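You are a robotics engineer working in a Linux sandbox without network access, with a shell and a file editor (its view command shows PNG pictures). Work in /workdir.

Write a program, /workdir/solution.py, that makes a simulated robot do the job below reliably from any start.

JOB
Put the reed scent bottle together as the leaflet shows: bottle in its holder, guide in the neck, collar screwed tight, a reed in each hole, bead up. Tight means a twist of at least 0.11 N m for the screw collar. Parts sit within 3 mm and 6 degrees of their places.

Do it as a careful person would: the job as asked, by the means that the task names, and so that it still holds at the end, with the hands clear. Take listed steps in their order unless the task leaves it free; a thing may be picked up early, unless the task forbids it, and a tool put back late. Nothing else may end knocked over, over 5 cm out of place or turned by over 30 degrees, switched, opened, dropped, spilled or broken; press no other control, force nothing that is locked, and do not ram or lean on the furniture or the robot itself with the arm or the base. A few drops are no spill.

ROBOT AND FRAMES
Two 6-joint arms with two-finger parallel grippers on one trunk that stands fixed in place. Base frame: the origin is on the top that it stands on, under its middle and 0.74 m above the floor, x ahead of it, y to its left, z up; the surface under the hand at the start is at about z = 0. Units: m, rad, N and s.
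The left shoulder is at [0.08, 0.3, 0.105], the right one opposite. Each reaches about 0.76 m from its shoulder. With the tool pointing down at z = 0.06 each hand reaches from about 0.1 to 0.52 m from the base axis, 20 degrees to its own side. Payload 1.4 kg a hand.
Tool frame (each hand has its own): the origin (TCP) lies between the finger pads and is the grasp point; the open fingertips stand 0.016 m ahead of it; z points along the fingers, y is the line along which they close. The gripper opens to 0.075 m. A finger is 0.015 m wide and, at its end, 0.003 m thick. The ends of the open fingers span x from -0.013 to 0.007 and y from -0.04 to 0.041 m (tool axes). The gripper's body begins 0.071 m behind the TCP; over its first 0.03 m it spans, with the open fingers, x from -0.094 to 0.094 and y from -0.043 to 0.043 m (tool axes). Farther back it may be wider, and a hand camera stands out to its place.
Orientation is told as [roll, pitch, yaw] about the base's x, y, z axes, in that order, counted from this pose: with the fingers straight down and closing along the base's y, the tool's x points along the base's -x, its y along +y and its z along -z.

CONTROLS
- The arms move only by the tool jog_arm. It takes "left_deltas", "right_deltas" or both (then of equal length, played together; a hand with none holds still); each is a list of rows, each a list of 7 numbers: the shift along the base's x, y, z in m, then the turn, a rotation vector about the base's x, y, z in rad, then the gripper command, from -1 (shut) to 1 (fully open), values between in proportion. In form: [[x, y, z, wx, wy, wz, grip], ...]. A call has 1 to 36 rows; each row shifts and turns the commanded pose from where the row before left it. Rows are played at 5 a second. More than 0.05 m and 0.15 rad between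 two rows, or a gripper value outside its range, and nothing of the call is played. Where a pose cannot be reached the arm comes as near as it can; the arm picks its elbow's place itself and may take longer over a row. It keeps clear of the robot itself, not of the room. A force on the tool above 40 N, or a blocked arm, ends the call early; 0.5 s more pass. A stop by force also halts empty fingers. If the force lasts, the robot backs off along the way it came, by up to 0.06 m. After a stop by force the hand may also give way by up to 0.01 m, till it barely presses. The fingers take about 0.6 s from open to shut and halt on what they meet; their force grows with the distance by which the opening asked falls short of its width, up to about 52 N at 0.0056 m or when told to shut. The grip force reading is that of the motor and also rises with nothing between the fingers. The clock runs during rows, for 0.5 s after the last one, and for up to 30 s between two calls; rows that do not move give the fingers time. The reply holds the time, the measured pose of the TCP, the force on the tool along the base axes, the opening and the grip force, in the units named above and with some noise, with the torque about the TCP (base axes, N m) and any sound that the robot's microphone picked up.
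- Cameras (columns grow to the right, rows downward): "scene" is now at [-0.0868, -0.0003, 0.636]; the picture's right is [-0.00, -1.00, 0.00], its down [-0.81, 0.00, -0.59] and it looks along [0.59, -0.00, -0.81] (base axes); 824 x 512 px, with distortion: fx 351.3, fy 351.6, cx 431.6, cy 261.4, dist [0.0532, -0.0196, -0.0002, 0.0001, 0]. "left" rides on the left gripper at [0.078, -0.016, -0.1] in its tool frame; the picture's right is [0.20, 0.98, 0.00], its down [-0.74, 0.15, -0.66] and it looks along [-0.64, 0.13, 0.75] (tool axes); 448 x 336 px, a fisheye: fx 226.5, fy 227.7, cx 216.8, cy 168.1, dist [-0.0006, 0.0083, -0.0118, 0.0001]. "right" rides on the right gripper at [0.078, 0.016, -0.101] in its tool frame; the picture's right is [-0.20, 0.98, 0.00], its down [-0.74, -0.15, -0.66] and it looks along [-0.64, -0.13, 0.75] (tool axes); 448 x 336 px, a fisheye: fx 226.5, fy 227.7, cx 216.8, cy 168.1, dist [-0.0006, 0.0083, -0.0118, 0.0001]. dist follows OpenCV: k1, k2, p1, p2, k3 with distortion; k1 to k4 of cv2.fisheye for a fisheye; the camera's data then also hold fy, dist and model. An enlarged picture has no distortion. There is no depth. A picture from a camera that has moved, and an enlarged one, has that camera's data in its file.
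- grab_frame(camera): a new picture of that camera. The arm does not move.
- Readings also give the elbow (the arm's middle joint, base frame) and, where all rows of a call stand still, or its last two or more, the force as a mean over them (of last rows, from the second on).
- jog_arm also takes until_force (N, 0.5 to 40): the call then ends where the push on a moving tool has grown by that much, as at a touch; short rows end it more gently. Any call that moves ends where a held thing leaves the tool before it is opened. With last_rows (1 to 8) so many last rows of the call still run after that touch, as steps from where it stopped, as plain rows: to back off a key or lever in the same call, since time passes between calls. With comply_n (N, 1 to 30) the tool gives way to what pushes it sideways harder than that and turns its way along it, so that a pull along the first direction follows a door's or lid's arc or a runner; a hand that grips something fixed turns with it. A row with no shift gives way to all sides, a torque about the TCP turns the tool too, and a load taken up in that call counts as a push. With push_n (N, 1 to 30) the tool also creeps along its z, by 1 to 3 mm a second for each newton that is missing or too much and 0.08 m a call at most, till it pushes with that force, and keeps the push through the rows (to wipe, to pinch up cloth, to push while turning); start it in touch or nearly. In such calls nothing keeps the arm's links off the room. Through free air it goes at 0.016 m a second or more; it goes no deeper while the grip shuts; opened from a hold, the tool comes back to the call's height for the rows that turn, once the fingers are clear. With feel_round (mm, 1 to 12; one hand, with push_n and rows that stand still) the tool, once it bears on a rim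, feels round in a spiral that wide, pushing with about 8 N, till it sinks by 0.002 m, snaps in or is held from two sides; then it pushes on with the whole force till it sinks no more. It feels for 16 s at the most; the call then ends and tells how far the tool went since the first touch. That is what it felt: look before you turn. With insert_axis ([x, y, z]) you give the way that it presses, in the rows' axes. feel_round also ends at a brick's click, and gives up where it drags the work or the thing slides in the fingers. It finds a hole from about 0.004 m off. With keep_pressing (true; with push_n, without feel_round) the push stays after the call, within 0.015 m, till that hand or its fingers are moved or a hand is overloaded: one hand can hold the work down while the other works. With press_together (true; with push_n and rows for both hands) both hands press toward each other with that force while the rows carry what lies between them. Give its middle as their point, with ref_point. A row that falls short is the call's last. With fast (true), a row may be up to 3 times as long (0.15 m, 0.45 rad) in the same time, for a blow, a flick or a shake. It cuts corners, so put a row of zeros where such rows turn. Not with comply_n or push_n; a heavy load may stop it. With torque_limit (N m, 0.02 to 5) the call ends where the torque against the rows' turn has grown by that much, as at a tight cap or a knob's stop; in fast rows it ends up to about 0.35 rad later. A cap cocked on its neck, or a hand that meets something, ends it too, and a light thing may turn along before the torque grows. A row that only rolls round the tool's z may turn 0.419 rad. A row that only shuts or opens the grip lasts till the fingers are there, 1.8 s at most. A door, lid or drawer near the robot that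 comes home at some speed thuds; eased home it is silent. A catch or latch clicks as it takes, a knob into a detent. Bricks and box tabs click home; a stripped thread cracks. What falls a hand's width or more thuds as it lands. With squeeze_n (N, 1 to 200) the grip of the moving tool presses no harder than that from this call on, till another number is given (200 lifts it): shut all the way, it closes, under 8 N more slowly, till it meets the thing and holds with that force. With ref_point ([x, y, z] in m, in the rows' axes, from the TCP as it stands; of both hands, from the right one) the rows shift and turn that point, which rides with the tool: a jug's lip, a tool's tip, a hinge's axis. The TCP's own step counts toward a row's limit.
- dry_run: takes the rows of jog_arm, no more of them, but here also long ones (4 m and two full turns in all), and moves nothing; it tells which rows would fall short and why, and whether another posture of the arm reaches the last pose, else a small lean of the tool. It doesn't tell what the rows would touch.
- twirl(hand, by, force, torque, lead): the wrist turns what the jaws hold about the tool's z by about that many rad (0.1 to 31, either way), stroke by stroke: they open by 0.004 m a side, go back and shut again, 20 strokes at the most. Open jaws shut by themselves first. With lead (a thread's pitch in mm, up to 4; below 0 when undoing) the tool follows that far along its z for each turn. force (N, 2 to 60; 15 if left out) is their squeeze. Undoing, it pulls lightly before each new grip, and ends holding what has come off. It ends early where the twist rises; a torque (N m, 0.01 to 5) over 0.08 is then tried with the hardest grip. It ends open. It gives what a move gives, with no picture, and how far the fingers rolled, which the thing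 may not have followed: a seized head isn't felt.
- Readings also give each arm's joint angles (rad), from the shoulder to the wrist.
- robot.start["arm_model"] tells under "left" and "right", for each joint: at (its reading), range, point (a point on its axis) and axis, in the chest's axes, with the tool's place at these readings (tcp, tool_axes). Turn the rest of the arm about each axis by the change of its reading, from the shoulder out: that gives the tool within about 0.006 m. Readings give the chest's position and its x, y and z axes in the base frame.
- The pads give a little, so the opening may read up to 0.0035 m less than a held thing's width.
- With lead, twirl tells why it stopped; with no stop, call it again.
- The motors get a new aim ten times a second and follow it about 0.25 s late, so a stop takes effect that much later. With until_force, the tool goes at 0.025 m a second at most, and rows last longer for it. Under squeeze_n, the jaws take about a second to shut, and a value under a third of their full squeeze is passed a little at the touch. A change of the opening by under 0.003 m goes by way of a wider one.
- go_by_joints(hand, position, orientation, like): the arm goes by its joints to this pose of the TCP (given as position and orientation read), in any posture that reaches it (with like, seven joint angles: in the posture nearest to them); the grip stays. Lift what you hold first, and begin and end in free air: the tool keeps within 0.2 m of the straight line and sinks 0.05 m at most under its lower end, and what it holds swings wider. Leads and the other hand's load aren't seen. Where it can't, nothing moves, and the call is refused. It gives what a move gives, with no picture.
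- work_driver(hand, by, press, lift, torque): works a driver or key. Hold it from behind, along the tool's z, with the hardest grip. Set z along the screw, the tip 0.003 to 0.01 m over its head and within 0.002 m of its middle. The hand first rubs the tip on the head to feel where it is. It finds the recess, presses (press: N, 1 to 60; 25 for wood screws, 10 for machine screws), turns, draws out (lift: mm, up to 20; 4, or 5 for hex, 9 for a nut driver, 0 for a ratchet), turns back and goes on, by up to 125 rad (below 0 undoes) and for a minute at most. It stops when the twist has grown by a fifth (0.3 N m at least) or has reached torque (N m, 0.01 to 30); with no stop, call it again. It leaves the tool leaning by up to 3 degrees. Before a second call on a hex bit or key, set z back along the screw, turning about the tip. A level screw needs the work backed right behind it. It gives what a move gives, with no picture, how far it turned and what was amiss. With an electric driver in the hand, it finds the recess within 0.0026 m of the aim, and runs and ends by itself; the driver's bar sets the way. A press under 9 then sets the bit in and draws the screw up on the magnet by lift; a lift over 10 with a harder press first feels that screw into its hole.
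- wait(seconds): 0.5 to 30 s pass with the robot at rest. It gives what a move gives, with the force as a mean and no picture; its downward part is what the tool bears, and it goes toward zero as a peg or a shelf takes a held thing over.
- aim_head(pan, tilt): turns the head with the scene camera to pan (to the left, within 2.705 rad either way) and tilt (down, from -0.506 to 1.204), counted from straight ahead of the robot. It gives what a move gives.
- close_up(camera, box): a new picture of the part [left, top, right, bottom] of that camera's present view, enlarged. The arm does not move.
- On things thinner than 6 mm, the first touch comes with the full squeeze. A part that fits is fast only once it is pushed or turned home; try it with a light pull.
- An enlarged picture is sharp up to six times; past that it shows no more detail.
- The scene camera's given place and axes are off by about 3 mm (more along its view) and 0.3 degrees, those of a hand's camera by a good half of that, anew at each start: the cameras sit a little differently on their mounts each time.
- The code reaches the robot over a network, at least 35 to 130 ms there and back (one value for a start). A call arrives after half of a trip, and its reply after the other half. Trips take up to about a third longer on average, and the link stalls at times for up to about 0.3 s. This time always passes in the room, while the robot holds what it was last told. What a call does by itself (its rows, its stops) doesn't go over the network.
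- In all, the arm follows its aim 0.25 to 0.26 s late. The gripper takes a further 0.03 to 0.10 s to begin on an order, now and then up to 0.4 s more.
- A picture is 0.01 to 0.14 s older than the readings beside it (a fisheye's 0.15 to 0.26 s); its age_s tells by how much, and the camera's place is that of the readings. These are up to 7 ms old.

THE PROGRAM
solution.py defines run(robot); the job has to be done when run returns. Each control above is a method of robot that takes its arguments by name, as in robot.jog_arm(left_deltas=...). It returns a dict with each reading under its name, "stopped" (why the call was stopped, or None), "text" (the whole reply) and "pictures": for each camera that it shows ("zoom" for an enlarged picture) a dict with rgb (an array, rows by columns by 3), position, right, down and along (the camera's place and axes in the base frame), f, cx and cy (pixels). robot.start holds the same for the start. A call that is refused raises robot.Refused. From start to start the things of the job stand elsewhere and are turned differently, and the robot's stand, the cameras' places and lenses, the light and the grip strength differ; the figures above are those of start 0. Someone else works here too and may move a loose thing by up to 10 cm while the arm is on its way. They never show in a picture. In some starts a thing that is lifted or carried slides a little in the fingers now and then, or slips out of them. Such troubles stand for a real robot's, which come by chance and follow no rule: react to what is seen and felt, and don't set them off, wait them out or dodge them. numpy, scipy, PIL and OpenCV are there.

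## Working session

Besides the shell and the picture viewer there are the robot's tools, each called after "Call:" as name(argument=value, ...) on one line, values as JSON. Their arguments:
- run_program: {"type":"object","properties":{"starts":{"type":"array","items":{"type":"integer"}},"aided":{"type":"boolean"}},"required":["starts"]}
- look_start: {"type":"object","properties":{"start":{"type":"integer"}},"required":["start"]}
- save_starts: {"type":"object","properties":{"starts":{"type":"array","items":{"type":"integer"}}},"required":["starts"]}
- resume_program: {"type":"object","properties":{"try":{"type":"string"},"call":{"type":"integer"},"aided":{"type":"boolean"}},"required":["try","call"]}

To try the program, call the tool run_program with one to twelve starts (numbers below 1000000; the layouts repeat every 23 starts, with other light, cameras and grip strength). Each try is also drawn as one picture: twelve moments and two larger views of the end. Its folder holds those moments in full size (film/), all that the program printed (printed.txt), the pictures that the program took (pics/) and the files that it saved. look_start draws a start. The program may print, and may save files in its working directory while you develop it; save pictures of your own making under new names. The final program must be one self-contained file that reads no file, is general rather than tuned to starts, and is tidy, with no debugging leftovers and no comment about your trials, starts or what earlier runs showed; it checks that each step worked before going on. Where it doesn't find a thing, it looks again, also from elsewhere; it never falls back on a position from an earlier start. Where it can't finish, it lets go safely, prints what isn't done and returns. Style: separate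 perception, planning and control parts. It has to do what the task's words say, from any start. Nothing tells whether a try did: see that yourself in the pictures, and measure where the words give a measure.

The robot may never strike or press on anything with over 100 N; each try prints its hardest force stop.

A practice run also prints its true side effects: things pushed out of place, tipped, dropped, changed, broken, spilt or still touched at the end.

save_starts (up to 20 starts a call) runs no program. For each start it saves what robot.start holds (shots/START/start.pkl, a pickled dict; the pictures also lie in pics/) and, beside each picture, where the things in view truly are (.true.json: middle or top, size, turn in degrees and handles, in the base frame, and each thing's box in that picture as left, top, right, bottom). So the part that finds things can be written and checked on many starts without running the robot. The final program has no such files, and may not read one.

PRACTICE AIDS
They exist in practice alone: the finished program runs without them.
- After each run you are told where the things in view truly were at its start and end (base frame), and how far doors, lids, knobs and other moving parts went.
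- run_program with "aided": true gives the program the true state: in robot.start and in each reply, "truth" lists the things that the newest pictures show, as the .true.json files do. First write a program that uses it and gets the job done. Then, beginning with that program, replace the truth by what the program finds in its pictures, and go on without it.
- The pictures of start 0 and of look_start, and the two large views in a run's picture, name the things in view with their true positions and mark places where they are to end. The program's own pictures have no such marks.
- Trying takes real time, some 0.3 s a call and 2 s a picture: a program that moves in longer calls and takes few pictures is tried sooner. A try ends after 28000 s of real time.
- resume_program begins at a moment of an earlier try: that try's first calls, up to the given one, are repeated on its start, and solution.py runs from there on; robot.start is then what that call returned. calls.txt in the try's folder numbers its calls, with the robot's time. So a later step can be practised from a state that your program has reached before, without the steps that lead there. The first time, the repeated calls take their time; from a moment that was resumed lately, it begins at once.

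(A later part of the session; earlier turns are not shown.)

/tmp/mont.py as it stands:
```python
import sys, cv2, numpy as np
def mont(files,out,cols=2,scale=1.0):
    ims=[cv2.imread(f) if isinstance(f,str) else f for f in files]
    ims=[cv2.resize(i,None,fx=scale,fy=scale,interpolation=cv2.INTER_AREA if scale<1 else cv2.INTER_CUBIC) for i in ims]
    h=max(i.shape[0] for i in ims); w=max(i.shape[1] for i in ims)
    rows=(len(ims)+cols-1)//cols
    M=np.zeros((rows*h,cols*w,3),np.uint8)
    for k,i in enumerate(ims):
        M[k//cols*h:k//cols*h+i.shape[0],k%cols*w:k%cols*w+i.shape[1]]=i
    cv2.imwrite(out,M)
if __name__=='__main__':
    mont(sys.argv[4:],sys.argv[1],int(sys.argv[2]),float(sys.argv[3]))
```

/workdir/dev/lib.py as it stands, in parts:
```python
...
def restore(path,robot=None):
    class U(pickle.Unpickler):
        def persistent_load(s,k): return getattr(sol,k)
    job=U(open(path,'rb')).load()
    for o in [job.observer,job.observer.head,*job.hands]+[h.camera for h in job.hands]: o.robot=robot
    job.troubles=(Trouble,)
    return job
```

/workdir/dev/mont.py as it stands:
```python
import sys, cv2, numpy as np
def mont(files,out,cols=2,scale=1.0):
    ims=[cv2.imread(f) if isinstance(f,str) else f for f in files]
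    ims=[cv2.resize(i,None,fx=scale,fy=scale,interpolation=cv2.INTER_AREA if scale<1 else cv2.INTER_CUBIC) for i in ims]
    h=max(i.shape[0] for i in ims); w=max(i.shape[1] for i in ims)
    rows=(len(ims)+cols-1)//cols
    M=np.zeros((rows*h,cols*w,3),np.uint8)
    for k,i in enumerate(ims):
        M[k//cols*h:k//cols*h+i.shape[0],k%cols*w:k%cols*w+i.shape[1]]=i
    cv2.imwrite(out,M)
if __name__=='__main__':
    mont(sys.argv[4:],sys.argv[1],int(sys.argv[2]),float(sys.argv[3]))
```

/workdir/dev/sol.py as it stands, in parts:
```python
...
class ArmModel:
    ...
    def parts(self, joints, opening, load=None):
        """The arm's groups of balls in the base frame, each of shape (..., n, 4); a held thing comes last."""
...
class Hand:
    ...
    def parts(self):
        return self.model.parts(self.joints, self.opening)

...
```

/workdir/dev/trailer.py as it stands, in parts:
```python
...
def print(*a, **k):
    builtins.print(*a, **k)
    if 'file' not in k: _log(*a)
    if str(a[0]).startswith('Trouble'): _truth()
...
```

```bash
cd /workdir; sed -n 296,330p runs/033_start141/log.txt | cut -c1-200; grep -n -E "^(24[3-9]|25[0-9]|26[0-9]|27[0-9]|28[0-9]) " runs/033_start141/moves.txt | cut -c1-330; sed -n 250,258p runs/033_start141/calls.txt | cut -c1-300
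```

```text
[278 575s] take_reed
[278 575s] park right
[278 575s] reed left 1.05 -1.3892176892653072 [ 165.9 -276.7    7.6]
[278 575s] calibrate left
[278 575s] calibrate left 
[282 594s]   stem 113_stem_look_at_reed q 1.00 n 33 [-0.  -0.  -0.   1.5 -4.8  0. ] sd [ 0.9  2.9  1.  19.3 10.2 20. ] tip [0.7 0.2 0. ]
[282 594s]   bead q 0.88 [ 0.9 -4.3  3.5 -1.2 -5.9 -0.2]
[285 600s]   line_up 1 calls [ 0.1 -0.3 -1.9 -0.1  5.6  1.1] -> [ 0.3 -0.6  1.  -0.1  5.7  1.1]
[286 602s]   grip width 10.2 force 10.1
[287 605s]   drawn [  1.6  -1.3   5.4 -13.9  -0.9   1.3]
[287 605s] bring_reed left
[287 605s]   approach cost 0.95
[287 605s]   hole 0 yaw -1.41 flaws 1.78 [41.6 17.2 17.3]
[291 619s]   fit 114_holder_register q 0.81 n 250 [ 1.9  0.9 -1.1  2.9 -2.9 -1.1] sd [0.1 0.1 0.1 1.5 1.1 2.1]
[293 619s]   guide q 0.86 [-0.  -0.   0.  -0.  -0.  -2.9]
[293 619s]   guide q 0.85 [-0.3  0.3  0.2 -0.1 -0.   3.2]
[293 619s]   stem 115_stem_measure q 0.99 n 90 [ -1.6   6.3  -0.  -31.5 -11.4   0. ] sd [0.2 0.2 0.5 2.  2.4 1. ] tip [0.2 1.4 0. ]
[297 626s]   guide q 0.88 [ 0.1  0.   0.  -0.  -0.  -0.4]
[297 626s]   guide q 0.87 [-0.4  0.4  0.2 -0.  -0.   5.7]
[297 626s]   stem 116_stem_measure_reed_over q 0.86 n 73 [ 0.   0.3  0.  -2.1 -2.8 -0. ] sd [0.2 0.2 0.2 2.1 2.4 1. ] tip [ 0.5 -0.  -0. ]
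[297 626s]   line_up 0 calls [ -0.7   0.7  -0.  -20.8  -9.5   5.2] -> [ -0.7   0.7  -0.  -20.8  -9.5   5.2]
[300 630s]   guide q 0.86 [ 0.1 -0.1  0.  -0.   0.  -0.9]
[300 630s]   guide q 0.91 [-0.4  0.2  0.1 -0.1  0.  -4.5]
[300 630s]   stem 117_stem_measure_reed_over q 0.88 n 73 [ 0.7  0.4 -0.   2.8 12.3  0. ] sd [0.2 0.2 0.2 2.1 2.4 1. ] tip [-1.2  0.8  0.1]
[300 630s]   in hole [0.2 0.8 6.2] lean 0.047
[303 640s] settle_reed left  
[305 640s]   guide q 0.91 [  0.3   0.1   0.   -0.   -0.  -19. ]
[305 640s]   guide q 0.94 [-0.3  0.4  0.1 -0.1 -0.  -2.1]
[305 640s]   stem 118_stem_look_at_hole q 1.00 n 32 [ 0.1  0.2  0.  -4.4  1.6  0. ] sd [ 0.5  0.3  0.1 11.8 23.7  1. ] tip [-0.1 -0.2  0. ]
[305 640s]   stem 119_stem_look_at_hole q 0.23 n 7 [ 0.1 -0.1  0.  -0.1  0.1 -0. ] sd [ 0.3  0.2  0.1 11.5 22.7  1. ] tip [ 0.1 -0.1  0. ]
[305 640s] take_reed
[305 640s] reed left 1.05 -1.3715284602612043 [ 182.4 -306.1    7.9]
[305 640s] calibrate left
[305 640s] calibrate left 
[306 643s] park right
112:243 right 0 18 want [-1442.6   248.9  -559.4   303.8   -91.7  -103.4] miss [10.2 -6.6  9.2  1.8 -6.5 -6.4] bias [ 4.  -0.   1.1 -5.8 -4.4 -2.8] fr [ 8.6 12.3 20.4 26.6 19.4 18. ] F [-1.1, -0.9, -2.3]
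113:245 left 0 7 want [-325.    37.   281.4 -134.9  495.1  521.3] miss [  1.6   5.  -13.9   8.9  -6.6   1.9] bias [ 2.1  2.3 -3.5  5.8  2.9 -1.1] fr [ 6.5 17.4 15.2 20.5 20.2 12.2] F [-0.2, 0.2, -1.5]
114:247 left 0 13 want [  321.5   298.   -433.5   261.   -536.9 -1043.2] miss [-0.3  5.1 -2.7 -9.7 -3.4 -3.2] bias [ 2.   3.4 -4.   2.   2.2 -1.7] fr [ 6.4 18.1 15.7 19.7 20.8 12.7] F [-1.9, 1.3, -0.8]
115:250 left 0 16 want [-561.2  159.5 -283.4 -235.3  532.3 1050.2] miss [-2.5  3.4  2.7 -7.8 -3.3  0.2] bias [ 1.5  4.  -3.5 -0.7  1.5 -1.7] fr [ 6.8 18.7 16.1 20.5 20.3 12.7] F [1.2, -2.7, 2.8]
116:253 left 0 12 want [ -56.4  109.7   16.5 -441.6   29.6   39. ] miss [-2.8  1.9 16.4 -5.  -2.1 -3.3] bias [ 1.   4.4  5.6 -1.7  1.1 -2.3] fr [ 7.3 18.9 16.8 19.8 19.9 12.2] F [-0.1, -0.9, 1.8]
117:256 left 1 6 want [ -0.9 -56.9  -3.1 -40.4   3.   -2.4] miss [ -1.  -56.3  -4.9 -39.1   3.9  -1.8] bias [ 1.   4.4  5.6 -1.7  1.1 -2.3] fr [ 7.3 18.9 16.8 19.8 19.9 12.2] F [0.7, 0.7, 1.8]
118:259 left 0 36 want [2242.3 -929.4  496.5  657.   -44.5   -9.6] miss [ -7.2 -14.5 -14.1  -8.9   6.7  22. ] bias [-1.4 -2.3  1.5 -3.9  3.5  7.7] fr [ 6.5 18.2 16.1 19.  19.2 11.5] F [-1.1, 0.5, -2.8]
119:267 left 0 40 want [-2248.8   918.5  -500.2  -666.6    47.6    24.5] miss [ -3.5  14.4  21.2  11.1 -15.  -28.2] bias [-2.1  5.6 11.5  0.8 -3.5 -2.3] fr [ 7.  18.9 15.3 19.8 18.4 10.7] F [-1.1, 2.5, -0.6]
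120:270 left 1 6 want [ -1.1 -56.   -4.5 -39.9   5.4  -4. ] miss [ -0.5 -26.2 -13.2  20.1  -0.1   6. ] bias [-2.1  5.6 11.5  0.8 -3.5 -2.3] fr [ 7.  18.9 15.3 19.8 18.4 10.7] F [-0.3, -1.2, -1.2]
121:273 left 0 36 want [2245.8 -888.2  470.4  732.1  -65.   -29. ] miss [  0.6 -12.  -14.4   0.8  10.1  12.5] bias [-1.9  0.4  4.8  1.4  1.   3.4] fr [ 7.1 18.2 14.6 20.2 17.7 10. ] F [-0.1, 0.3, -0.8]
122:281 left 0 39 want [-2247.5   755.4  -131.7 -1013.8    58.4    15. ] miss [  2.5   9.1  -9.2   2.3  -9.5 -17.2] bias [-1.5  5.   1.3  2.  -2.7 -5.3] fr [ 6.7 18.9 13.8 19.7 16.9  9.2] F [-0.1, -0.3, -0.2]
123:283 left 0 4 want [  3.3  24.1  41.8 -63.7 -10.2 -17.6] miss [ 2.8  6.7 -6.4  2.6 -4.4  5. ] bias [-0.9  7.1  0.4  2.5 -3.6 -4.3] fr [ 7.2 19.7 13.1 19.3 17.6  8.5] F [-0.6, 0.1, -0.1]
124:284 left 0 5 want [  2.8   7.8  63.3 -68.2  -4.5   5. ] miss [ 1.3  2.1  3.7 -4.9 -2.9  4.8] bias [-0.3  7.5  1.2  1.5 -4.1 -3.5] fr [ 7.6 20.  13.7 20.  18.   9.1] F [-0.4, -0.3, 0.2]
125:285 left 0 2 want [  0.    0.    9.  -11.1   0.    3.2] miss [ 0.4  0.6 -3.4  0.7 -0.3  3. ] bias [-0.3  7.5  0.5  1.7 -4.1 -2.4] fr [ 7.6 20.  13.2 19.9 18.   9.8] F [-0.8, 0.7, 0.0]
126:287 left 1 10 want [  -0.2   13.8 -239.4  225.7    0.2    0.1] miss [ 3.  -1.3 -9.3 -3.3 -2.   0.2] bias [-0.3  7.5  0.5  1.7 -4.1 -2.4] fr [ 7.6 20.  13.2 19.9 18.   9.8] F [0.8, 0.6, 0.5]
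127:288 left 0 20 want [ 460.4 -405.1  245.5  192.  -415.3 -242.6] miss [  2.1 -16.4  -1.2   3.9   3.2   2.3] bias [ 0.1 -0.4  0.3  2.4 -3.4 -2.8] fr [ 7.9 20.8 13.  19.4 17.5 10.1] F [1.7, -2.3, 1.7]
250 527.1 s jog_arm
251 527.2 s close_up
252 528.7 s jog_arm
253 532.2 s jog_arm
254 532.3 s close_up
255 533.4 s jog_arm
256 534.2 s jog_arm
257 535.0 s go_by_joints
258 543.2 s jog_arm
```

```bash
cd /workdir; cat src/c_planning.py
```

```text
# =============================================================================
# Planning
# =============================================================================

# Each joint's place in the link before it, and its axis.
JOINT_PLACES = np.array([[0, 0, 0], [0.02, 0, 0], [0, 0, 0.264], [-0.06, 0, 0.245], [0, 0, 0.074], [0, 0, 0]])
JOINT_AXES = np.array([Z, Y, Y, Y, -X, -Z])
LOW = np.array([-2.58, -1.536, 0.42, -1.536, -1.536, -2.059])    # keeps the elbow from going straight
HIGH = np.array([2.58, 2.059, 3.054, 1.536, 1.536, 2.059])
TCP = np.array([0.044, 0, 0.1663])
WIDEST = 0.075
PARKED = np.array([0.8, -0.3, 1.35, 1.3, 0, 0])     # of the left arm; the right one mirrors it
LEANING = np.array([-0.5, 0.5, 0.6, 1.1, 0, 0])     # lets the head see what the parked arm hides


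def balls_along(start, end, radius, count):
    return np.c_[np.linspace(start, end, count), np.full(count, radius)]


# The arm as convex groups of balls (x, y, z, radius), each with the link that carries it; 6 is the tool.
ARM_PARTS = (
    (0, balls_along([0, 0, -0.07], [0.015, 0, 0.0], 0.048, 3)),
    (1, balls_along([0, 0, 0.05], [0, 0, 0.22], 0.04, 5)),
    (2, balls_along([0, 0, 0], [-0.06, 0, 0.05], 0.052, 3)),
    (2, balls_along([-0.06, 0, 0.09], [-0.06, 0, 0.245], 0.04, 5)),
    (3, np.array([[0, 0, 0.037, 0.04], [0, 0, 0.074, 0.04], [-0.045, 0, 0.074, 0.04]])),
    (6, balls_along([-0.044, 0, -0.145], [-0.044, 0, -0.112], 0.035, 2)),
    (6, np.vstack([balls_along([-0.081, y, -0.085], [-0.001, y, -0.085], 0.015, 5) for y in (-0.029, 0, 0.029)])))
# A finger's sections: z, least and greatest x, thickness.
FINGER_SECTIONS = ((0.0135, -0.008, 0.007, 0.003), (0.006, -0.014, 0.008, 0.004), (-0.004, -0.021, 0.008, 0.005),
                   (-0.015, -0.030, 0.009, 0.007), (-0.028, -0.040, 0.010, 0.011), (-0.042, -0.052, 0.011, 0.015),
                   (-0.058, -0.075, 0.012, 0.020))


def finger_parts(opening):
    """The two fingers, each as a tip and a root."""
    parts = []
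    for sign in (1, -1):
        rows = []
        for z, least, greatest, thickness in FINGER_SECTIONS:
            radius, y = max(thickness / 2, 0.0025), sign * (opening + thickness) / 2
            count = 3 if z > -0.01 else 4
            rows.append(balls_along([least + radius, y, z], [greatest - radius, y, z], radius, count))
        parts += [np.vstack(rows[:4]), np.vstack(rows[3:])]
    return parts


class ArmModel:
    """Where an arm and its camera truly are at given joint readings.

    The errors are learnt from pictures by a Kalman filter: offsets of the joints, their bending under
    the arm's weight, their play, and twists of the arm's stand and of the camera on its mount.
    """
    OFFSET, BEND, PLAY, STAND, MOUNT = slice(0, 6), slice(6, 9), slice(9, 15), slice(15, 21), slice(21, 27)
    PLAY_SPREAD = np.array([0.003, 0.002, 0.003, 0.005, 0.005, 0.005])
    UNLOADED = np.array([1, 0, 0, 0, 1, 1])     # joints whose play the arm's weight does not take up

    def __init__(self, sign):
        self.sign = sign
        self.base = np.array([0.06, 0.3 * sign, 0.105])
        self.mount = np.eye(4)
        self.errors = np.zeros(27)
        self.covariance = np.diag(np.square(np.r_[
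            np.full(6, 0.025), 0.03, 0.06, 0.06, self.PLAY_SPREAD,
            0.006, 0.006, 0.002, 0.005, 0.005, 0.005, np.full(3, 0.002), np.full(3, 0.003)]))
        self.last_seen = np.zeros(6)

    def frames(self, joints):
        """The poses of the links and the tool as read, for joint angles of shape (..., 6)."""
        joints = np.asarray(joints)
        steps = np.tile(np.eye(4), (*joints.shape, 1, 1))
        steps[..., :3, :3] = Rotation.from_rotvec(
            (joints[..., None] * JOINT_AXES).reshape(-1, 3)).as_matrix().reshape(*joints.shape, 3, 3)
        steps[..., :3, 3] = JOINT_PLACES
        frames = list(itertools.accumulate(np.moveaxis(steps, -3, 0), np.matmul, initial=pose(self.base)))[1:]
        return np.stack(frames + [frames[-1] @ pose(TCP)], axis=-3)

    def read_tool(self, joints):
        return self.frames(joints)[..., 6, :, :]

    def wrist_out(self, joints):
        """How far the wrist stands out from the axis of the arm's stand."""
        frames = self.frames(joints)
        return ((frames[..., 5, :3, 3] - self.base) * frames[..., 0, :3, 0]).sum(-1)

    def read_joints(self, tool):
        """The joint angles at which the tool is read to have a pose; past a stop where it is out of reach."""
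        wrist = apply(tool, -TCP) - self.base
        turn = azimuth(wrist)
        hand = rot(-turn * Z) @ tool[:3, :3] @ DOWN
        pitch = np.arctan2(hand[0, 2], hand[2, 2])
        out = np.hypot(*wrist[:2]) - JOINT_PLACES[1, 0] + JOINT_PLACES[4, 2] * np.sin(pitch)
        up = wrist[2] + JOINT_PLACES[4, 2] * np.cos(pitch)
        upper, fore = np.linalg.norm(JOINT_PLACES[2:4], axis=1)
        cosine = (out ** 2 + up ** 2 - upper ** 2 - fore ** 2) / (2 * upper * fore)
        bend = np.arccos(np.clip(cosine, -1, 1))
        shoulder = np.arctan2(out, up) - np.arctan2(fore * np.sin(bend), upper + fore * np.cos(bend))
        elbow = bend + np.arctan2(-JOINT_PLACES[3, 0], JOINT_PLACES[3, 2])
        return np.array([turn, shoulder, elbow, pitch + np.pi - shoulder - elbow,
                         -np.arcsin(np.clip(hand[1, 2], -1, 1)), np.arctan2(hand[1, 0], hand[1, 1])])

    def true_frames(self, joints, errors=None):
        errors = self.errors if errors is None else errors
        frames = self.frames(joints)
        outward = np.einsum('...lk,...k->...l', frames[..., :3, 3], frames[..., 0, :3, 0])
        hand = (outward[..., 5:6] + outward[..., 6:]) / 2
        true = joints + errors[self.OFFSET] + errors[self.PLAY]
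        true[..., 1:4] += errors[self.BEND] * (hand - outward[..., 1:4] - [0.3, 0.2, 0.0])
        return twisted(np.eye(4), errors[self.STAND], self.base) @ self.frames(true)

    def tool(self, joints):
        return self.true_frames(joints)[..., 6, :, :]

    def camera_in_tool(self, errors=None):
        errors = self.errors if errors is None else errors
        return twisted(self.mount, errors[self.MOUNT], self.mount[:3, 3])

    def camera(self, joints, errors=None):
        return self.true_frames(joints, errors)[6] @ self.camera_in_tool(errors)

    def joints_for(self, tool, rounds=3):
        """The readings at which the tool truly has a pose, or None where the arm cannot take it."""
        joints = self.read_joints(tool)
        for _ in range(rounds):
            joints = self.read_joints(tool @ inv(self.tool(joints)) @ self.read_tool(joints))
        return joints if leeway(joints) > 0.025 else None

    def raised(self, tool, *lifts):
        """A pose over a given one by the first lift that is in reach, tilted about the line of the fingers if need be."""
        for lift, tilt in itertools.product(lifts, sorted(np.arange(-0.3, 0.61, 0.1), key=abs)):
            above = lifted(tool, lift) @ pose(rotation=rot(-tilt * Y))
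            joints = self.joints_for(above, rounds=1)
            if joints is not None and leeway(joints) > 0.06:
                return above
        raise Trouble('the arm cannot reach that high')

    def _slopes(self, joints, centre):
        camera = self.camera(joints)
        return np.array([twist_between(camera, self.camera(joints, self.errors + step), centre)
                         for step in 1e-5 * np.eye(27)]).T / 1e-5

    def doubt(self, joints, centre):
        """The covariance of the camera's pose, as a twist about a centre."""
        kept = np.ones(27)
        moves = np.abs(joints - self.last_seen)
        kept[self.PLAY] = np.exp(-np.linalg.norm(moves) / 0.4 - np.minimum(moves * self.UNLOADED / 0.02, 0.7))
        self.last_seen = joints
        self.errors = self.errors * kept
        self.covariance = self.covariance * np.outer(kept, kept)
        self.covariance[self.PLAY, self.PLAY] += np.diag(self.PLAY_SPREAD ** 2 * (1 - kept[self.PLAY] ** 2))
        slopes = self._slopes(joints, centre)
        return slopes @ self.covariance @ slopes.T

    def _learn(self, slopes, miss, before, after):
        """Takes in a fit that moved something by miss and shrank its covariance from before to after."""
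        gain = self.covariance @ slopes.T @ np.linalg.inv(before)
        self.errors = self.errors + gain @ miss
        self.covariance = self.covariance - gain @ (before - after) @ gain.T

    def learn_camera(self, joints, fit, prior):
        """Takes in a fit of things that were seen from the camera, with the prior that it had."""
        self._learn(self._slopes(joints, fit.centre), -fit.twist, prior, fit.covariance + 0.002 * prior)

    def learn_mount(self, view, opening):
        """Finds the camera's place on the hand from the fingers in a view given in the tool's frame."""
        prior = np.diag(np.square([0.002] * 3 + [1e-5] * 3))
        fit = fit_edges([view], lambda _, step: finger_edges(opening).moved(step), np.zeros(3), prior)
        if fit.quality > 0.6:
            self._learn(np.eye(27)[self.MOUNT][:3], -fit.twist[:3], prior[:3, :3],
                        fit.covariance[:3, :3] + 0.04 * prior[:3, :3])

    def parts(self, joints, opening, load=None):
        """The arm's groups of balls in the base frame, each of shape (..., n, 4); a held thing comes last."""
        camera = self.mount[:3, 3] + [0.008, 0, -0.008]
        in_tool = [balls_along([0.03, camera[1], -0.10], camera, 0.022, 3), *finger_parts(opening)]
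        if load is not None:
            in_tool.append(np.pad(apply(load.pose, hull_points(load.shape)), ((0, 0), (0, 1))))
        frames = self.true_frames(np.asarray(joints))
        parts = []
        for link, balls in (*ARM_PARTS, *((6, balls) for balls in in_tool)):
            frame = frames[..., link, :3, :]
            centres = np.einsum('...ij,nj->...ni', frame[..., :3], balls[:, :3]) + frame[..., None, :, 3]
            parts.append(np.concatenate([centres, np.broadcast_to(balls[:, 3:], (*centres.shape[:-1], 1))], -1))
        return parts


def leeway(joints):
    """How far the joints are from their nearest stop."""
    return np.minimum(joints - LOW, HIGH - joints).min()


def sight_gap(eye, points, parts):
    """How near the lines from an eye to some points come to groups of balls."""
    balls = np.vstack(parts)
    return (cdist(np.linspace(points, eye, 50)[:-3].reshape(-1, 3), balls[:, :3]) - balls[:, 3]).min()


def share_against(eye, points, parts):
    """The share of some points that an eye sees before or behind groups of balls."""
    balls, sights = np.vstack(parts), unit(points - eye)
    along = sights @ (balls[:, :3] - eye).T
    beside = np.sqrt(np.maximum(np.square(balls[:, :3] - eye).sum(1) - along ** 2, 0))
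    return np.any((beside < balls[:, 3] + 0.01) & (along > balls[:, 3] + 0.04), axis=1).mean()


CHANCE = np.random.default_rng(0)
POLE = Thing(Shape('pole', (Prism(0.065, 0, 0.9),), (None,)), pose((-0.02, 0, 0)))


class Space:
    """The room that an arm has to move in, with its fingers at an opening and perhaps with a load.

    Up to whim is added to each cost by chance, so that a step that is tried again is planned otherwise.
    """
    OVERHANG = 0.06     # past the table's sides
    WRIST_OUT = 0.07    # nearer to the axis of its stand, the wrist does not follow its rows

    def __init__(self, model, things, sides, other_arm, opening, load, whim):
        self.model, self.things, self.opening, self.load, self.whim = model, [POLE, *things], opening, load, whim
        self.sides = sides[0] - self.OVERHANG, sides[1] + self.OVERHANG
        self.floor = 0.0    # the height that the hand has to stay over
        self.other_arm = np.vstack(other_arm[:7] + [part[::3] for part in other_arm[7:]])

    def gap_to_other_arm(self, joints):
        balls = np.vstack(self.model.parts(joints, self.opening, self.load)[1:])
        return (cdist(balls[:, :3], self.other_arm[:, :3]) - balls[:, 3:] - self.other_arm[:, 3]).min()

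    def clearance(self, joints):
        """The least distance to anything, for joint angles of shape (n, 6)."""
        parts = self.model.parts(joints, self.opening, self.load)
        balls, hand = np.concatenate(parts[1:], axis=1), np.concatenate(parts[5:], axis=1)
        gaps = [balls[..., 2], balls[..., 1] - self.sides[0], self.sides[1] - balls[..., 1]]
        gaps += [thing.distance(balls[..., :3]) for thing in self.things]
        gaps.append((cdist(balls[..., :3].reshape(-1, 3), self.other_arm[:, :3]) - self.other_arm[:, 3])
                    .min(1).reshape(balls.shape[:2]))
        own = np.concatenate([parts[0], parts[1][:, :3]], axis=1)[:, None]
        to_own = np.linalg.norm(hand[:, :, None, :3] - own[..., :3], axis=3) - own[..., 3] - hand[:, :, None, 3]
        return np.min([(np.min(gaps, axis=0) - balls[..., 3]).min(1), to_own.min((1, 2)),
                       (hand[..., 2] - hand[..., 3]).min(1) - self.floor,
                       self.model.wrist_out(joints) - self.WRIST_OUT], axis=0)

    def cost(self, tools, least):
        """What speaks against taking these tool poses one after the other, and the joints at the first."""
        joints = [self.model.joints_for(tool, rounds=1) for tool in tools]
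        if any(angles is None for angles in joints):
            return np.inf, None
        room, clearance = min(map(leeway, joints)), self.clearance(np.array(joints)).min()
        if room < 0.07 or clearance < least:
            return np.inf, None
        return (4 * max(0.25 - room, 0) + 60 * max(least + 0.02 - clearance, 0)
                + 0.3 * abs(joints[0][4]) + 0.1 * abs(joints[0][5]) + self.whim * CHANCE.random()), joints[0]

    def _waypoints(self, start, goal, scattered):
        """Postures over the direct way, and some more scattered round those."""
        points = []
        tilts = (0.0,) if self.load is not None else (0.0, 0.5, 1.0)
        for joints in np.linspace(start, goal, 5):
            tool, outward = self.model.read_tool(joints), heading(joints[0])
            for lift, pull, tilt in itertools.product((0, 0.025, 0.06, 0.11, 0.18), (0, 0.06, 0.14, -0.07), tilts):
                twist = np.r_[lift * Z - pull * outward, tilt * np.cross(outward, Z)]
                points.append(self.model.read_joints(twisted(tool, twist, tool[:3, 3])))
        random = np.random.default_rng(scattered)
        for share in random.uniform(-0.2, 1.2, scattered).clip(0, 1):
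            tool = self.model.read_tool(start + share * (goal - start))
            twist = random.normal([0, 0, 0.05, 0, 0, 0], [0.06, 0.06, 0.04] + [0.3 * (self.load is None)] * 2 + [0.4])
            points.append(self.model.read_joints(twisted(tool, twist, tool[:3, 3])))
        return np.array([start, goal] + [point for point in points if leeway(point) > 0.06])

    def _search(self, start, goal, margin, slope, scattered):
        """A way that keeps a margin; from an end that has less, the clearance has to grow at a slope."""
        ends = self.model.tool(np.array([start, goal]))
        at_ends = self.clearance(np.array([start, goal])) - 0.002
        leans = [lean_of(end @ self.load.pose) for end in ends] if self.load is not None else None

        def is_clear(joints):
            tools = self.model.tool(joints)
            away = np.linalg.norm(tools[:, None, :3, 3] - ends[:, :3, 3], axis=2)
            clear = self.clearance(joints) > np.minimum(margin, (at_ends + slope * away).min(1))
            if leans is not None:
                clear &= (tools @ self.load.pose)[:, 2, 2] > np.cos(max(leans) + 0.2)
            return clear

        def is_open(first, second):
            way = np.linspace(first, second, 3 + int(np.abs(second - first).max() / 0.035))
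            return is_clear(way[1::6]).all() and is_clear(way).all()

        if is_open(start, goal):
            return [start, goal]
        points = self._waypoints(start, goal, scattered)
        points = points[np.r_[True, True, is_clear(points[2:])]] if len(points) > 2 else points
        lengths = cdist(*[points * [1, 1, 0.8, 0.5, 0.5, 0.3]] * 2) + 0.15
        queue, came_from, checks = [(0.0, 0.0, 0, 0)], {}, 0
        while queue and checks < 900:
            _, so_far, node, before = heapq.heappop(queue)
            checks += node not in came_from
            if node in came_from or (node and not is_open(points[before], points[node])):
                continue
            came_from[node] = before
            if node == 1:
                way = [1]
                while way[-1]:
                    way.append(came_from[way[-1]])
                return list(points[way[::-1]])
            for after in set(range(len(points))) - set(came_from):
                length = so_far + lengths[node, after]
                heapq.heappush(queue, (length + 2 * lengths[after, 1] * (after != 1), length, after, node))
        return None

    def path(self, start, goal):
        """A clear way between two postures, as a list of postures; a load stays level."""
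        for demands in ((0.032, 0.35, 0), (0.028, 0.15, 0), (0.022, 0.1, 100), (0.014, 0.1, 200)):
            way = self._search(start, goal, *demands)
            dbg('  way', demands, way and len(way)) if way is None or demands[0] < .03 else None
            if way is not None:
                return way
        raise Trouble('there is no clear way for the arm')
```

```bash
cd /workdir; cat src/c_plans.py
```

```text
STANDING_TILTS = (0.0, 0.15, 0.3, 0.45, 0.6, 0.8)   # of the tool against the axis of a part
LYING_TILTS = (0.8, 1.0, 1.2, 1.57, -0.8, -1.0, -1.2, -1.57)
REED_TILTS = (0.9, 0.75, 1.05, 1.2, 1.35, 1.5, -0.9, -0.7, -1.2, -1.5)
REED_STAGE = 0.130          # the height of a reed's tip as it comes to the guide
REED_RELEASE = A_REED.seat + REED_LENGTH + 0.004 - A_REED.tip_height    # keeps the fingers over the other beads


def upright_faces(bottle):
    """The normals of the faces by which the bottle can be held."""
    return [sign * face for face in bottle.pose[:3, :2].T for sign in (1, -1) if abs(face[2]) < 0.75]


def held_frame(thing, yaw):
    """The frame by which a thing is held at a yaw: z is its axis, and the fingers close along y.

    It is squared to the faces of the bottle, and to the table for a round thing.
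    """
    axis, across = unit(thing.axis * [1, 1, 0]) if lies(thing.pose) else Z, heading(yaw + np.pi / 2)
    if thing.shape is BOTTLE:
        axis, across = thing.axis, max(upright_faces(thing), key=across.dot)
    across, height = unit(across - axis * (across @ axis)), PART_OF[thing.shape].tip_height
    point = apply(thing.pose, height * Z)
    if lies(thing.pose):
        point[2] = max(point[2], 0.012)
    return pose(point - height * axis, np.c_[np.cross(across, axis), across, axis])


def between_pads(load):
    """A held thing, in the tool's frame, as the flat pads centre and square it."""
    up = unit(load.axis * [1, 0, 1])
    square = np.c_[np.cross(Y, up), Y, up]
    yaw = azimuth(square.T @ load.pose[:3, 0])
    if load.shape is BOTTLE:
        yaw -= wrap(yaw, np.pi / 2)
    grasp = -load.position @ load.axis
    return Thing(load.shape, pose(apply(load.pose, grasp * Z) * [1, 0, 1] - grasp * up, square @ rot(yaw * Z)))


def grip_of(load):
    """The tool's pose in the frame by which its load is held."""
    return upright(np.zeros(3), -azimuth(np.cross(load.pose[1, :3], Z))) @ inv(load.pose)


def tool_holding(load, position, yaw):
    """The tool's pose, turned to a yaw, at which its load stands upright at a position."""
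    return upright(position, yaw) @ grip_of(load)


def viewpoints(space, points, distances, tilts):
    """Postures from which an arm's camera faces one of some points, the best first, each with its cost."""
    found, model = [], space.model
    space.floor = 0.05
    for point, distance, roll, tilt, aside in itertools.product(
            points, distances, np.arange(-1.6, 1.7, 0.4), tilts, (0.25, 0.45)):
        turn = rot((azimuth(point - model.base) + roll) * Z) @ rot(-tilt * Y) @ DOWN
        tool = pose(point - turn @ (model.mount[:3, 3] + distance * unit(np.array([-aside, 0, 1]))), turn)
        cost, joints = space.cost([tool], 0.035)
        if joints is not None:
            found.append((cost + 10 * distance + abs(tilt - tilts[0]), joints))
    return sorted(found, key=lambda pair: pair[0])


def best_yaw(space, thing, grip, steps):
    """The cheapest yaw for holding a thing where it is and at some steps from there, with its cost."""
    if thing.shape is BOTTLE:
        yaws = [azimuth(face) - np.pi / 2 for face in upright_faces(thing)]
    elif lies(thing.pose):
        yaws = azimuth(thing.axis) + np.array([0, np.pi])
    else:
        yaws = azimuth(thing.position - space.model.base) + np.arange(-2.0, 2.1, 0.25)
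    return min((space.cost([step @ held_frame(thing, yaw) @ grip for step in (np.eye(4), *steps)], 0.002)[0], yaw)
               for yaw in yaws)


@dataclass
class Transfer:
    """One carry of a part: to its seat, or to a stop on the table where it is gripped anew."""
    hand: object
    tilt: float
    take_yaw: float
    put_yaw: float
    stop: Thing = None


@dataclass
class Insertion:
    """How a held reed goes into a hole."""
    yaw: float
    hole: int
    stage: np.ndarray       # where its tip is measured first, beside the guide
    lookout: np.ndarray     # the posture of the watching arm, or None where that may stay
    flaws: float            # of the view from there


class Planner:
    """Chooses hands, grips, viewpoints and ways."""

    def __init__(self, hands, world):
        self.hands, self.world = hands, world
        self.whim = 0.0

    def space(self, hand, opening=None, load=None, without=(), other_arm=None):
        return Space(hand.model, self.world.others(*without), self.world.table_sides,
                     hand.other.parts() if other_arm is None else other_arm,
                     hand.opening if opening is None else opening, load, self.whim)

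    def space_alone(self, hand, opening, without):
        """The room that a hand has once the other one is parked."""
        return self.space(hand, opening, None, without, hand.other.model.parts(hand.other.parked, WIDEST))

    def plan_parking(self, hand):
        """The parked posture, swung aside as far as the room allows."""
        postures = np.array([hand.mirrored([swing, *PARKED[1:]]) for swing in np.linspace(PARKED[0], 0, 9)])
        return postures[np.argmax(self.space(hand, WIDEST).clearance(postures) > 0.02)]

    def way(self, hand, joints):
        """A way to a posture; it passes over a loose bottle, wherever that may have been moved to."""
        space = self.space(hand, load=hand.load)
        if BOTTLE not in self.world.assembled and not hand.load:
            space.floor = BOTTLE.height - 0.015
        return space.path(hand.joints, joints)[1:]

    def plan_rise(self, hand):
        """A pose straight over the hand's, if the arm has room there."""
        above = hand.model.raised(hand.tool, 0.04)
        now, then = self.space(hand).clearance(np.array([hand.joints, hand.model.joints_for(above, rounds=1)]))
        if then < min(now - 0.003, 0.015):
            raise Trouble(f'the {hand.side} arm has no room to rise')
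        return above

    def two_looks(self, hand, thing):
        """Two unlike postures from which a hand's camera sees the holder or the rack."""
        if thing.shape is HOLDER:
            points, tilts = [thing.middle], (0, 0.2, 0.4, 0.6, 0.8)
        else:
            points = apply(thing.pose, [[-0.05, 0, 0.04], [0.05, 0, 0.04]])
            tilts = (0, 0.3, 0.6, 0.9) if lies(thing.pose) else (0.6, 0.9, 0.3, 0)
        chosen = []
        for _, joints in viewpoints(self.space(hand, WIDEST), points, (0.23, 0.32), tilts):
            if all(np.abs(joints - before).max() > 0.7 for before in chosen):
                chosen.append(joints)
        return chosen[:2]

    # ---- Bottle, guide and collar ---------------------------------------------

    def holds(self, thing, keys, lift=0.05):
        """For pairs of a hand and a tilt, the cost and yaw of each that can hold a part at its pose."""
        part, found = PART_OF[thing.shape], {}
        in_holder = np.hypot(*(thing.middle - self.world[HOLDER].middle)[:2]) < 0.04
        without = [thing.shape] + (self.world.assembled if in_holder else [])
        for hand, tilt in keys:
            cost, yaw = best_yaw(self.space(hand, part.opening, without=without), thing, part.grip(tilt), [pose(lift * Z)])
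            if cost < np.inf:
                found[hand, tilt] = cost + 0.75 * abs(tilt), yaw
        return found

    def first_holds(self, thing):
        keys = itertools.product(self.hands, LYING_TILTS if lies(thing.pose) else STANDING_TILTS)
        return self.holds(thing, keys, max(0.05, PART_OF[thing.shape].depth + 0.015))

    def resting_places(self, shape, near, on_side, count):
        """Poses for a thing on the table with room round it, at a number of places near a point."""
        grid = np.array([[x, y, 0] for x in np.arange(0.12, 0.43, 0.02) for y in np.arange(-0.44, 0.45, 0.02)])
        others = self.world.others(*[shape] * (shape is not REED))
        room = np.min([thing.distance(grid + 0.02 * Z) for thing in others], axis=0)
        for hand in self.hands:
            room = np.minimum(room, np.linalg.norm((grid - hand.model.base)[:, :2], axis=1) - 0.1)
        cost = np.linalg.norm((grid - near)[:, :2], axis=1) + 6 * np.maximum(0.08 - room, 0)
        places = [grid[k] for k in np.argsort(cost) if room[k] > 0.05][:3 * count:3]
        for place, turn in itertools.product(places, range(8 if on_side else 2 if shape is BOTTLE else 1)):
            thing = on_table(shape, place, on_side).turned(turn * np.pi / 4)
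            if all(other.distance(thing.hull).min() > 0.015 for other in others):
                yield thing

    def plan_transfer(self, part):
        """A carry to the part's seat or, where one grip cannot do that, to a stop that is a step nearer."""
        def carry(takes, target, lift=0.05):
            puts = self.holds(target, takes, lift)
            key = min(puts, key=lambda key: takes[key][0] + puts[key][0], default=None)
            return key and Transfer(*key, takes[key][1], puts[key][1])

        def carry_home(takes):
            return carry(takes, Thing(part.shape, self.world[HOLDER].pose @ pose(part.seat * Z)), part.clear + 0.02)

        source = self.world[part.shape]
        takes = self.first_holds(source)
        transfer = carry_home({key: hold for key, hold in takes.items() if 0 <= key[1] <= STANDING_TILTS[-1]})
        if transfer:
            return transfer
        middle = np.array([0.24, 0, 0])
        for stop in self.resting_places(part.shape, middle, False, 24 if lies(source.pose) else 8):
            transfer = carry(takes, stop)
            if transfer and carry_home(self.first_holds(stop)):
                transfer.stop = stop
                return transfer
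        for stop in self.resting_places(part.shape, middle, True, 12) if lies(source.pose) else ():
            transfer = carry(takes, stop)
            if transfer and carry(self.first_holds(stop), on_table(part.shape, stop.middle * [1, 1, 0])):
                transfer.stop = stop
                return transfer
        raise Trouble(f'no hand can bring the {part.shape.name}')

    def plan_rest(self, hand):
        """A free place where the hand can leave its load on the table, and the yaw for that."""
        held = hand.held
        space = self.space(hand, PART_OF[held.shape].opening)
        for stop in self.resting_places(held.shape, held.middle, held.shape is REED or lies(held.pose), 40):
            stop = stop.moved(pose(0.016 * Z)) if held.shape is REED else stop
            cost, yaw = best_yaw(space, stop, grip_of(hand.load), [pose(0.05 * Z)])
            if cost < np.inf:
                return stop, yaw
        raise Trouble(f'there is no place for the {held.shape.name}')

    def plan_strokes(self):
        """The hand, its tilt and the first and last yaw of the longest clockwise stroke round the collar."""
        place, plans = self.world[COLLAR].position, []
        for hand, tilt in itertools.product(self.hands, STANDING_TILTS[:4]):
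            space = self.space(hand, THE_COLLAR.opening, without=self.world.assembled)
            yaws = azimuth(place - hand.model.base) + np.arange(1.65, -1.66, -0.15)
            free = [space.cost([upright(place + lift * Z, yaw) @ THE_COLLAR.grip(tilt) for lift in (0.002, -0.006)],
                               0.008)[0] < np.inf for yaw in yaws]
            for is_free, run in itertools.groupby(zip(free, yaws), key=lambda pair: pair[0]):
                run = [yaw for _, yaw in run]
                if is_free and run[0] - run[-1] > 0.5:
                    plans.append((run[0] - run[-1] - 2 * tilt, hand, tilt, run[0], run[-1]))
        if not plans:
            raise Trouble('no hand has room to turn the collar')
        return max(plans, key=lambda plan: plan[0])[1:]

    # ---- Reeds --------------------------------------------------------------

    @property
    def watched(self):
        """Points that both cameras have to see while a reed goes in."""
        return self.world.guide_top + np.linspace(0, 0.08, 5)[:, None] * Z

    def way_out(self, reed):
        """The steps, each from where it is taken, that bring a reed into free air.

        In a rack that lies on its side a reed sags, and would jam unless it is levelled first.
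        """
        if not (lies(reed.pose) and self.world.is_racked(reed)):
            return [pose(0.055 * Z)]
        out = unit(reed.axis * [1, 1, 0])
        level = twisted(np.eye(4), np.r_[0, 0, 0, REED_SAG * np.cross(out, Z)], apply(reed.pose, 0.018 * Z))
        return [shifted(level, shift) for shift in (0 * Z, 0.055 * out, 0.055 * out + 0.04 * Z)]

    def over_guide(self, grip, yaw):
        """The tool's poses with a reed over the guide and with the reed in it."""
        return [upright([*self.world.guide_top[:2], z], yaw) @ grip for z in (REED_STAGE, REED_RELEASE)]

    def reed_yaw(self, hand, grip, head):
        """The cheapest yaw at which a hand can lower a reed into the guide in the head's sight, with its cost."""
        space, options = self.space_alone(hand, A_REED.opening, self.world.placed.values()), [(np.inf, 0.0)]
        for aside in np.arange(-2.0, 2.1, 0.25):
            yaw = azimuth(self.world.guide_top - hand.model.base) + aside
            cost, joints = space.cost(self.over_guide(grip, yaw), 0.006)
            if joints is not None:
                gap = sight_gap(head, self.watched, hand.model.parts(joints, A_REED.opening))
                options.append((cost + 60 * max(0.025 - gap, 0) + 2 * (abs(aside) > 1.3), yaw))
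        return min(options)

    def plan_reed(self, head):
        """The hand, the reed, the tilt and the yaw with which to take the next reed."""
        plans = []
        for hand, tilt in itertools.product(self.hands[::-1], REED_TILTS):
            dislike = 2 * (hand.side == 'left') + 3 * (tilt < 0)
            if any(plan[0] < dislike + 0.7 for plan in plans):
                continue
            put_cost, _ = self.reed_yaw(hand, A_REED.grip(tilt), head)
            for reed in self.world.reeds if put_cost < np.inf else ():
                cost, yaw = best_yaw(self.space_alone(hand, A_REED.opening, [reed]), reed, A_REED.grip(tilt), self.way_out(reed))
                if cost < np.inf:
                    plans.append((cost + put_cost + dislike + 0.5 * abs(abs(tilt) - 0.9), hand, reed, tilt, yaw))
        if not plans:
            raise Trouble('no hand can bring a reed')
        return min(plans, key=lambda plan: plan[0])[1:]

    def plan_lookout(self, watcher, head, high, low, tolerated):
        """A posture in which one arm sees the guide from another side than the head, and the flaws of that view.

        The working arm is given by its parts with the reed over the guide and with the reed in it.
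        Where the present posture has fewer flaws than are tolerated, None is given for it.
        """
        watched = self.watched
        space = self.space(watcher, WIDEST, other_arm=[np.vstack(both) for both in zip(high, low)])

        def flaws(joints):
            eye, own = watcher.model.camera(joints)[:3, 3], watcher.model.parts(joints, WIDEST)
            between = abs(np.sin(azimuth(eye - watched[0]) - azimuth(head - watched[0])))
            gap = min(sight_gap(eye, watched, high), sight_gap(head, watched, own))
            against = sum(share_against(start, watched + 0.02 * Z, high + own) for start in (eye, head))
            return (8 * (1 - between) + 4 * max(0.55 - unit(eye - watched[0])[2], 0) + 80 * max(0.04 - gap, 0)
                    + 5 * against + 80 * max(0.075 - space.clearance(joints[None])[0], 0))

        if flaws(watcher.joints) < tolerated:
            return None, flaws(watcher.joints)
        options = viewpoints(space, watched[2:3], (0.24, 0.29, 0.34), (0.6, 0.4, 0.8, 1.0, 0.2))
        if not options:
            raise Trouble('the other hand has no place to watch from')
        _, joints = min(options, key=lambda pair: pair[0] + flaws(pair[1]))
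        return joints, flaws(joints)

    def plan_approach(self, hand, yaw, eyes, other_arm):
        """The next hole, and a place beside the guide that both eyes see freely and that is open toward it."""
        world, space, options = self.world, self.space(hand, load=hand.load, other_arm=other_arm), []
        for way in map(heading, np.arange(0, 2 * np.pi, np.pi / 8)):
            stage = np.r_[(world.guide_top + 0.045 * way)[:2], REED_STAGE]
            cost, joints = space.cost([tool_holding(hand.load, stage, yaw)], 0.008)
            if joints is None:
                continue
            arms, stem = hand.model.parts(joints, hand.opening) + other_arm, stage + np.linspace(0, 0.09, 10)[:, None] * Z
            for eye in eyes:
                sight = unit((eye - stage) * [1, 1, 0])
                cost += 3 * max(0.6 - abs(np.cross(sight, way)[2]), 0) - 0.2 * sight @ way + 4 * share_against(eye, stem, arms) ** 2
            for number in set(range(REED_COUNT)) - set(world.placed):
                track = np.linspace(stage, world.hole(number), 20)
                if all(np.linalg.norm((track - world.hole(other))[:, :2], axis=1).min() > 0.0113 for other in world.placed):
                    options.append((cost + 5 * (world.hole(number) - world.guide_top) @ way, number, stage))
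        if not options:
            raise Trouble('there is no open way to a hole')
        dbg('  approach cost %.2f' % min(option[0] for option in options))
        return min(options, key=lambda option: option[0])[1:]

    def plan_insertion(self, hand, head, tolerated):
        watcher, grip = hand.other, grip_of(hand.load)
        cost, yaw = self.reed_yaw(hand, grip, head)
        if cost == np.inf:
            raise Trouble('the hand cannot hold the reed over the guide')
        high, low = (hand.model.parts(hand.model.joints_for(tool), A_REED.opening) for tool in self.over_guide(grip, yaw))
        lookout, flaws = self.plan_lookout(watcher, head, high, low, tolerated)
        joints = watcher.joints if lookout is None else lookout
        hole, stage = self.plan_approach(hand, yaw, [head, watcher.model.camera(joints)[:3, 3]], watcher.model.parts(joints, WIDEST))
        return Insertion(yaw, hole, stage, lookout, flaws)
```

```bash
cd /workdir; cp solution.py /tmp/sol_dev.py; cat > solution.py <<'E'
def run(robot):
    print(robot.start['text'])
    for d in ([0,0,-.005],[0,0,.005],[.005,0,0]):
        r=robot.jog_arm(left_deltas=[[*d,0,0,0,-.25]]*3); print(r['stopped'], r['text'])
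E
```

```text
(no output)
```

Call:
resume_program(try="runs/033_start141", call=255, aided=true)

```text
start 141: the program ran to its end; ended at 534 s after 3 calls; force stops 0; side effects: none; picture: runs/034_start141/film.png
truly, at the start (base frame, m): diffuser bottle middle [0.126, -0.015, 0.044], turned 75.0 degrees; reed guide middle [0.081, -0.085, 0.011], turned -20.0 degrees; diffuser reed middle [0.165, -0.277, 0.089], turned -39.0 degrees; diffuser reed middle [0.183, -0.307, 0.089], turned -61.0 degrees; diffuser reed middle [0.201, -0.336, 0.089], turned -61.0 degrees; diffuser reed middle [0.218, -0.364, 0.089], turned -60.0 degrees; diffuser reed middle [0.233, -0.396, 0.089], turned -60.0 degrees; screw collar middle [0.196, 0.129, 0.01], turned 146.0 degrees; reed rack middle [0.201, -0.335, 0.022], turned -60.0 degrees; bottle holder middle [0.25, -0.13, 0.016], turned -90.0 degrees; leaflet middle [0.452, -0.06, 0.133], turned -82.0 degrees
truly, at the end (base frame, m): diffuser bottle middle [0.25, -0.13, 0.056], turned -2.0 degrees; reed guide middle [0.25, -0.131, 0.102], turned -17.0 degrees; diffuser reed middle [0.165, -0.276, 0.089], turned -39.0 degrees; diffuser reed middle [0.183, -0.307, 0.089], turned -61.0 degrees; diffuser reed middle [0.256, -0.139, 0.098], turned 21.0 degrees; diffuser reed middle [0.24, -0.127, 0.099], turned 23.0 degrees; diffuser reed middle [0.244, -0.139, 0.099], turned 24.0 degrees; screw collar middle [0.25, -0.13, 0.098], turned 114.0 degrees; reed rack middle [0.201, -0.335, 0.022], turned -60.0 degrees; bottle holder middle [0.25, -0.13, 0.016], turned -90.0 degrees; leaflet middle [0.452, -0.06, 0.133], turned -82.0 degrees
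007]
left_elbow: [0.0839, 0.1249, 0.3174]
left hand out of reach, approached as far as the arm can: row 1 (row 1: the arm would meet the other arm; short by 0.004 m and 0.0 rad)
right_position: [0.2434, -0.4921, 0.3334]
right_orientation: [0.0, -0.796, -0.801]
right_ft_force: [-1.1, 1.2, -1.9]
right_wrist_torque: [-0.03, 0.0, 0.0]
right_grip_width: 0.0281
right_gripper_force: 0.0
right_joint angles: [-0.813, -0.295, 0.0, 1.339, 1.302, 1.562, -0.009]
right_elbow: [0.0221, -0.2622, 0.357]
left joints allow a turn about the tool's z of: [0.0, -1.396]
chest position: [-0.0001, -0.0002, 0.1048]
chest axes: [[1.0, 0.0, 0.0], [0.0, 1.0, 0.0], [0.0, 0.0, 1.0]]
head pan, tilt: [0.0, 1.0]
None clock: 532.4
left_position: [0.1425, -0.2893, 0.237]
left_orientation: [0.033, -1.021, -1.431]
left_ft_force: [-0.3, 0.9, 0.1]
left_wrist_torque: [-0.03, -0.01, -0.05]
left_grip_width: 0.0277
left_gripper_force: 0.0
left_joint angles: [1.443, 0.625, 0.0, 0.859, 0.637, 1.614, 0.007]
left_elbow: [0.0839, 0.1249, 0.3174]
left hand out of reach, approached as far as the arm can: row 1 (row 1: the arm would meet the other arm; short by 0.005 m and 0.0 rad)
right_position: [0.2434, -0.4921, 0.3334]
right_orientation: [0.0, -0.798, -0.801]
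right_ft_force: [-1.5, -0.8, -1.5]
right_wrist_torque: [-0.02, 0.0, -0.01]
right_grip_width: 0.0281
right_gripper_force: 0.1
right_joint angles: [-0.813, -0.295, 0.0, 1.339, 1.302, 1.562, -0.009]
right_elbow: [0.0221, -0.2622, 0.357]
left joints allow a turn about the tool's z of: [0.0, -1.396]
chest position: [-0.0001, -0.0002, 0.1048]
chest axes: [[1.0, 0.0, 0.0], [0.0, 1.0, 0.0], [0.0, 0.0, 1.0]]
head pan, tilt: [0.0, 1.0]
None clock: 533.5
left_position: [0.1528, -0.287, 0.2302]
left_orientation: [0.033, -1.004, -1.417]
left_ft_force: [-1.3, 5.2, -2.5]
left_wrist_torque: [-0.06, 0.01, -0.01]
left_grip_width: 0.0277
left_gripper_force: 0.1
left_joint angles: [1.424, 0.63, 0.0, 0.867, 0.642, 1.611, 0.005]
left_elbow: [0.086, 0.1258, 0.3169]
right_position: [0.2435, -0.4921, 0.3335]
right_orientation: [0.0, -0.798, -0.801]
right_ft_force: [-0.2, 0.0, -2.0]
right_wrist_torque: [-0.03, -0.02, 0.01]
right_grip_width: 0.0281
right_gripper_force: 0.0
right_joint angles: [-0.812, -0.295, 0.0, 1.339, 1.302, 1.562, -0.009]
right_elbow: [0.0221, -0.2622, 0.357]
left joints allow a turn about the tool's z of: [0.175, -1.396]
chest position: [-0.0001, -0.0002, 0.1048]
chest axes: [[1.0, 0.0, 0.0], [0.0, 1.0, 0.0], [0.0, 0.0, 1.0]]
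head pan, tilt: [0.0, 1.0]
```

```bash
cd /workdir; cp /tmp/sol_dev.py solution.py; cd dev; cat lib.py | head -40; cat > t52.py <<'E'
from lib import *
import types
robot=types.SimpleNamespace(Refused=KeyboardInterrupt)
job=sol.restore('/workdir/runs/033_start141/state_rec1.pkl',robot)
L,R=job.hands
np.set_printoptions(precision=3,suppress=True)
print(L.joints,R.joints)
def gaps():
    a=L.parts(); b=R.parts()
    G=np.array([[ (cdist(p[:,:3],q[:,:3])-p[:,3:]-q[:,3]).min() for q in b] for p in a])
    print(G[4:,:5]); print(G.min())
gaps()
for h in job.hands: h.model.errors=h.model.errors*0
gaps()
E
python3 t52.py; grep -l "out of reach" /workdir/runs/03*/printed.txt | head
```

```text
import glob, sys, pickle, json, time
import numpy as np
np.set_printoptions(precision=2,suppress=True,linewidth=200)
sys.path.insert(0,'/workdir/dev')
from mont import mont
open('/workdir/dev/sol.py','w').write(''.join(open(f).read() for f in sorted(glob.glob('/workdir/src/[a-z]_*.py'))))
from sol import *
import sol
sol.dbg=lambda *a:None
NAMES={'bottle holder':HOLDER,'diffuser bottle':BOTTLE,'reed guide':GUIDE,'screw collar':COLLAR,'reed rack':RACK}
STARTS=list(range(27))+[28,29,31]
def truth_of(i):
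    th={}
    for j in (i,i%23,i%23+23):
      for c in ('scene','left','right'):
        try:
            for x in json.load(open(f'/workdir/shots/{j}/pics/000_{c}.true.json'))['things']: th.setdefault(x['name'],x)
        except FileNotFoundError: pass
    return th
def true_thing(t): return Thing(NAMES[t['name']],upright(np.array(t['centre'])*[1,1,0],np.radians(t['yaw']+(36 if t['name']=='reed guide' else 0))))
def overlay(v,edges=None,scale=1,im=None,gamma=.7):
    if im is None: im=cv2.resize(np.ascontiguousarray((255*(v.rgb[...,::-1]/255.)**gamma).astype(np.uint8)),None,fx=scale,fy=scale,interpolation=cv2.INTER_CUBIC)
    if edges is not None and len(edges.points):
        n,o,s=nearest_edges(v,edges,2.0,True)
        for p,oo,ss in zip(v.project(edges.points),o,s):
            cv2.circle(im,tuple(np.int32(((p+.5)*scale-.5)*16)),13,(0,255,0) if ss>.035 and abs(oo)<.7 else (0,0,255),-1,cv2.LINE_AA,4)
    return im
SH={s.name:s for s in (HOLDER,BOTTLE,GUIDE,COLLAR,RACK,REED,LEAFLET)}
def view_of(d):
    P=d['pose']; pic=dict(rgb=d['rgb'],position=P[:3,3],right=P[:3,0],down=P[:3,1],along=P[:3,2],f=d['focal'][0],fy=d['focal'][1],cx=d['centre'][0]+.5,cy=d['centre'][1]+.5,dist=d.get('dist',np.zeros(5)),model='fisheye' if d.get('fisheye') else None)
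    v=View(pic,d.get('table'))
    if 'hidden' in d: v.hidden=np.unpackbits(d['hidden'])[:v.hidden.size].reshape(v.hidden.shape)
    return v
def load_fit(f):
    vs,th,prior,others=pickle.load(open(f,'rb'))
    return [view_of(d) for d in vs],[Thing(SH[n],T) for n,T in th],prior,[Thing(SH[n],T) for n,T in others]
def load_pic(f):
    j=json.load(open(f[:-4]+'.json')); j['rgb']=cv2.imread(f)[...,::-1]; return j
def restore(path,robot=None):
    class U(pickle.Unpickler):
/workdir/runs/034_start141/printed.txtTraceback (most recent call last):
  File "/workdir/dev/t52.py", line 4, in <module>
    job=sol.restore('/workdir/runs/033_start141/state_rec1.pkl',robot)
        ^^^^^^^^^^^
AttributeError: module 'sol' has no attribute 'restore'
```

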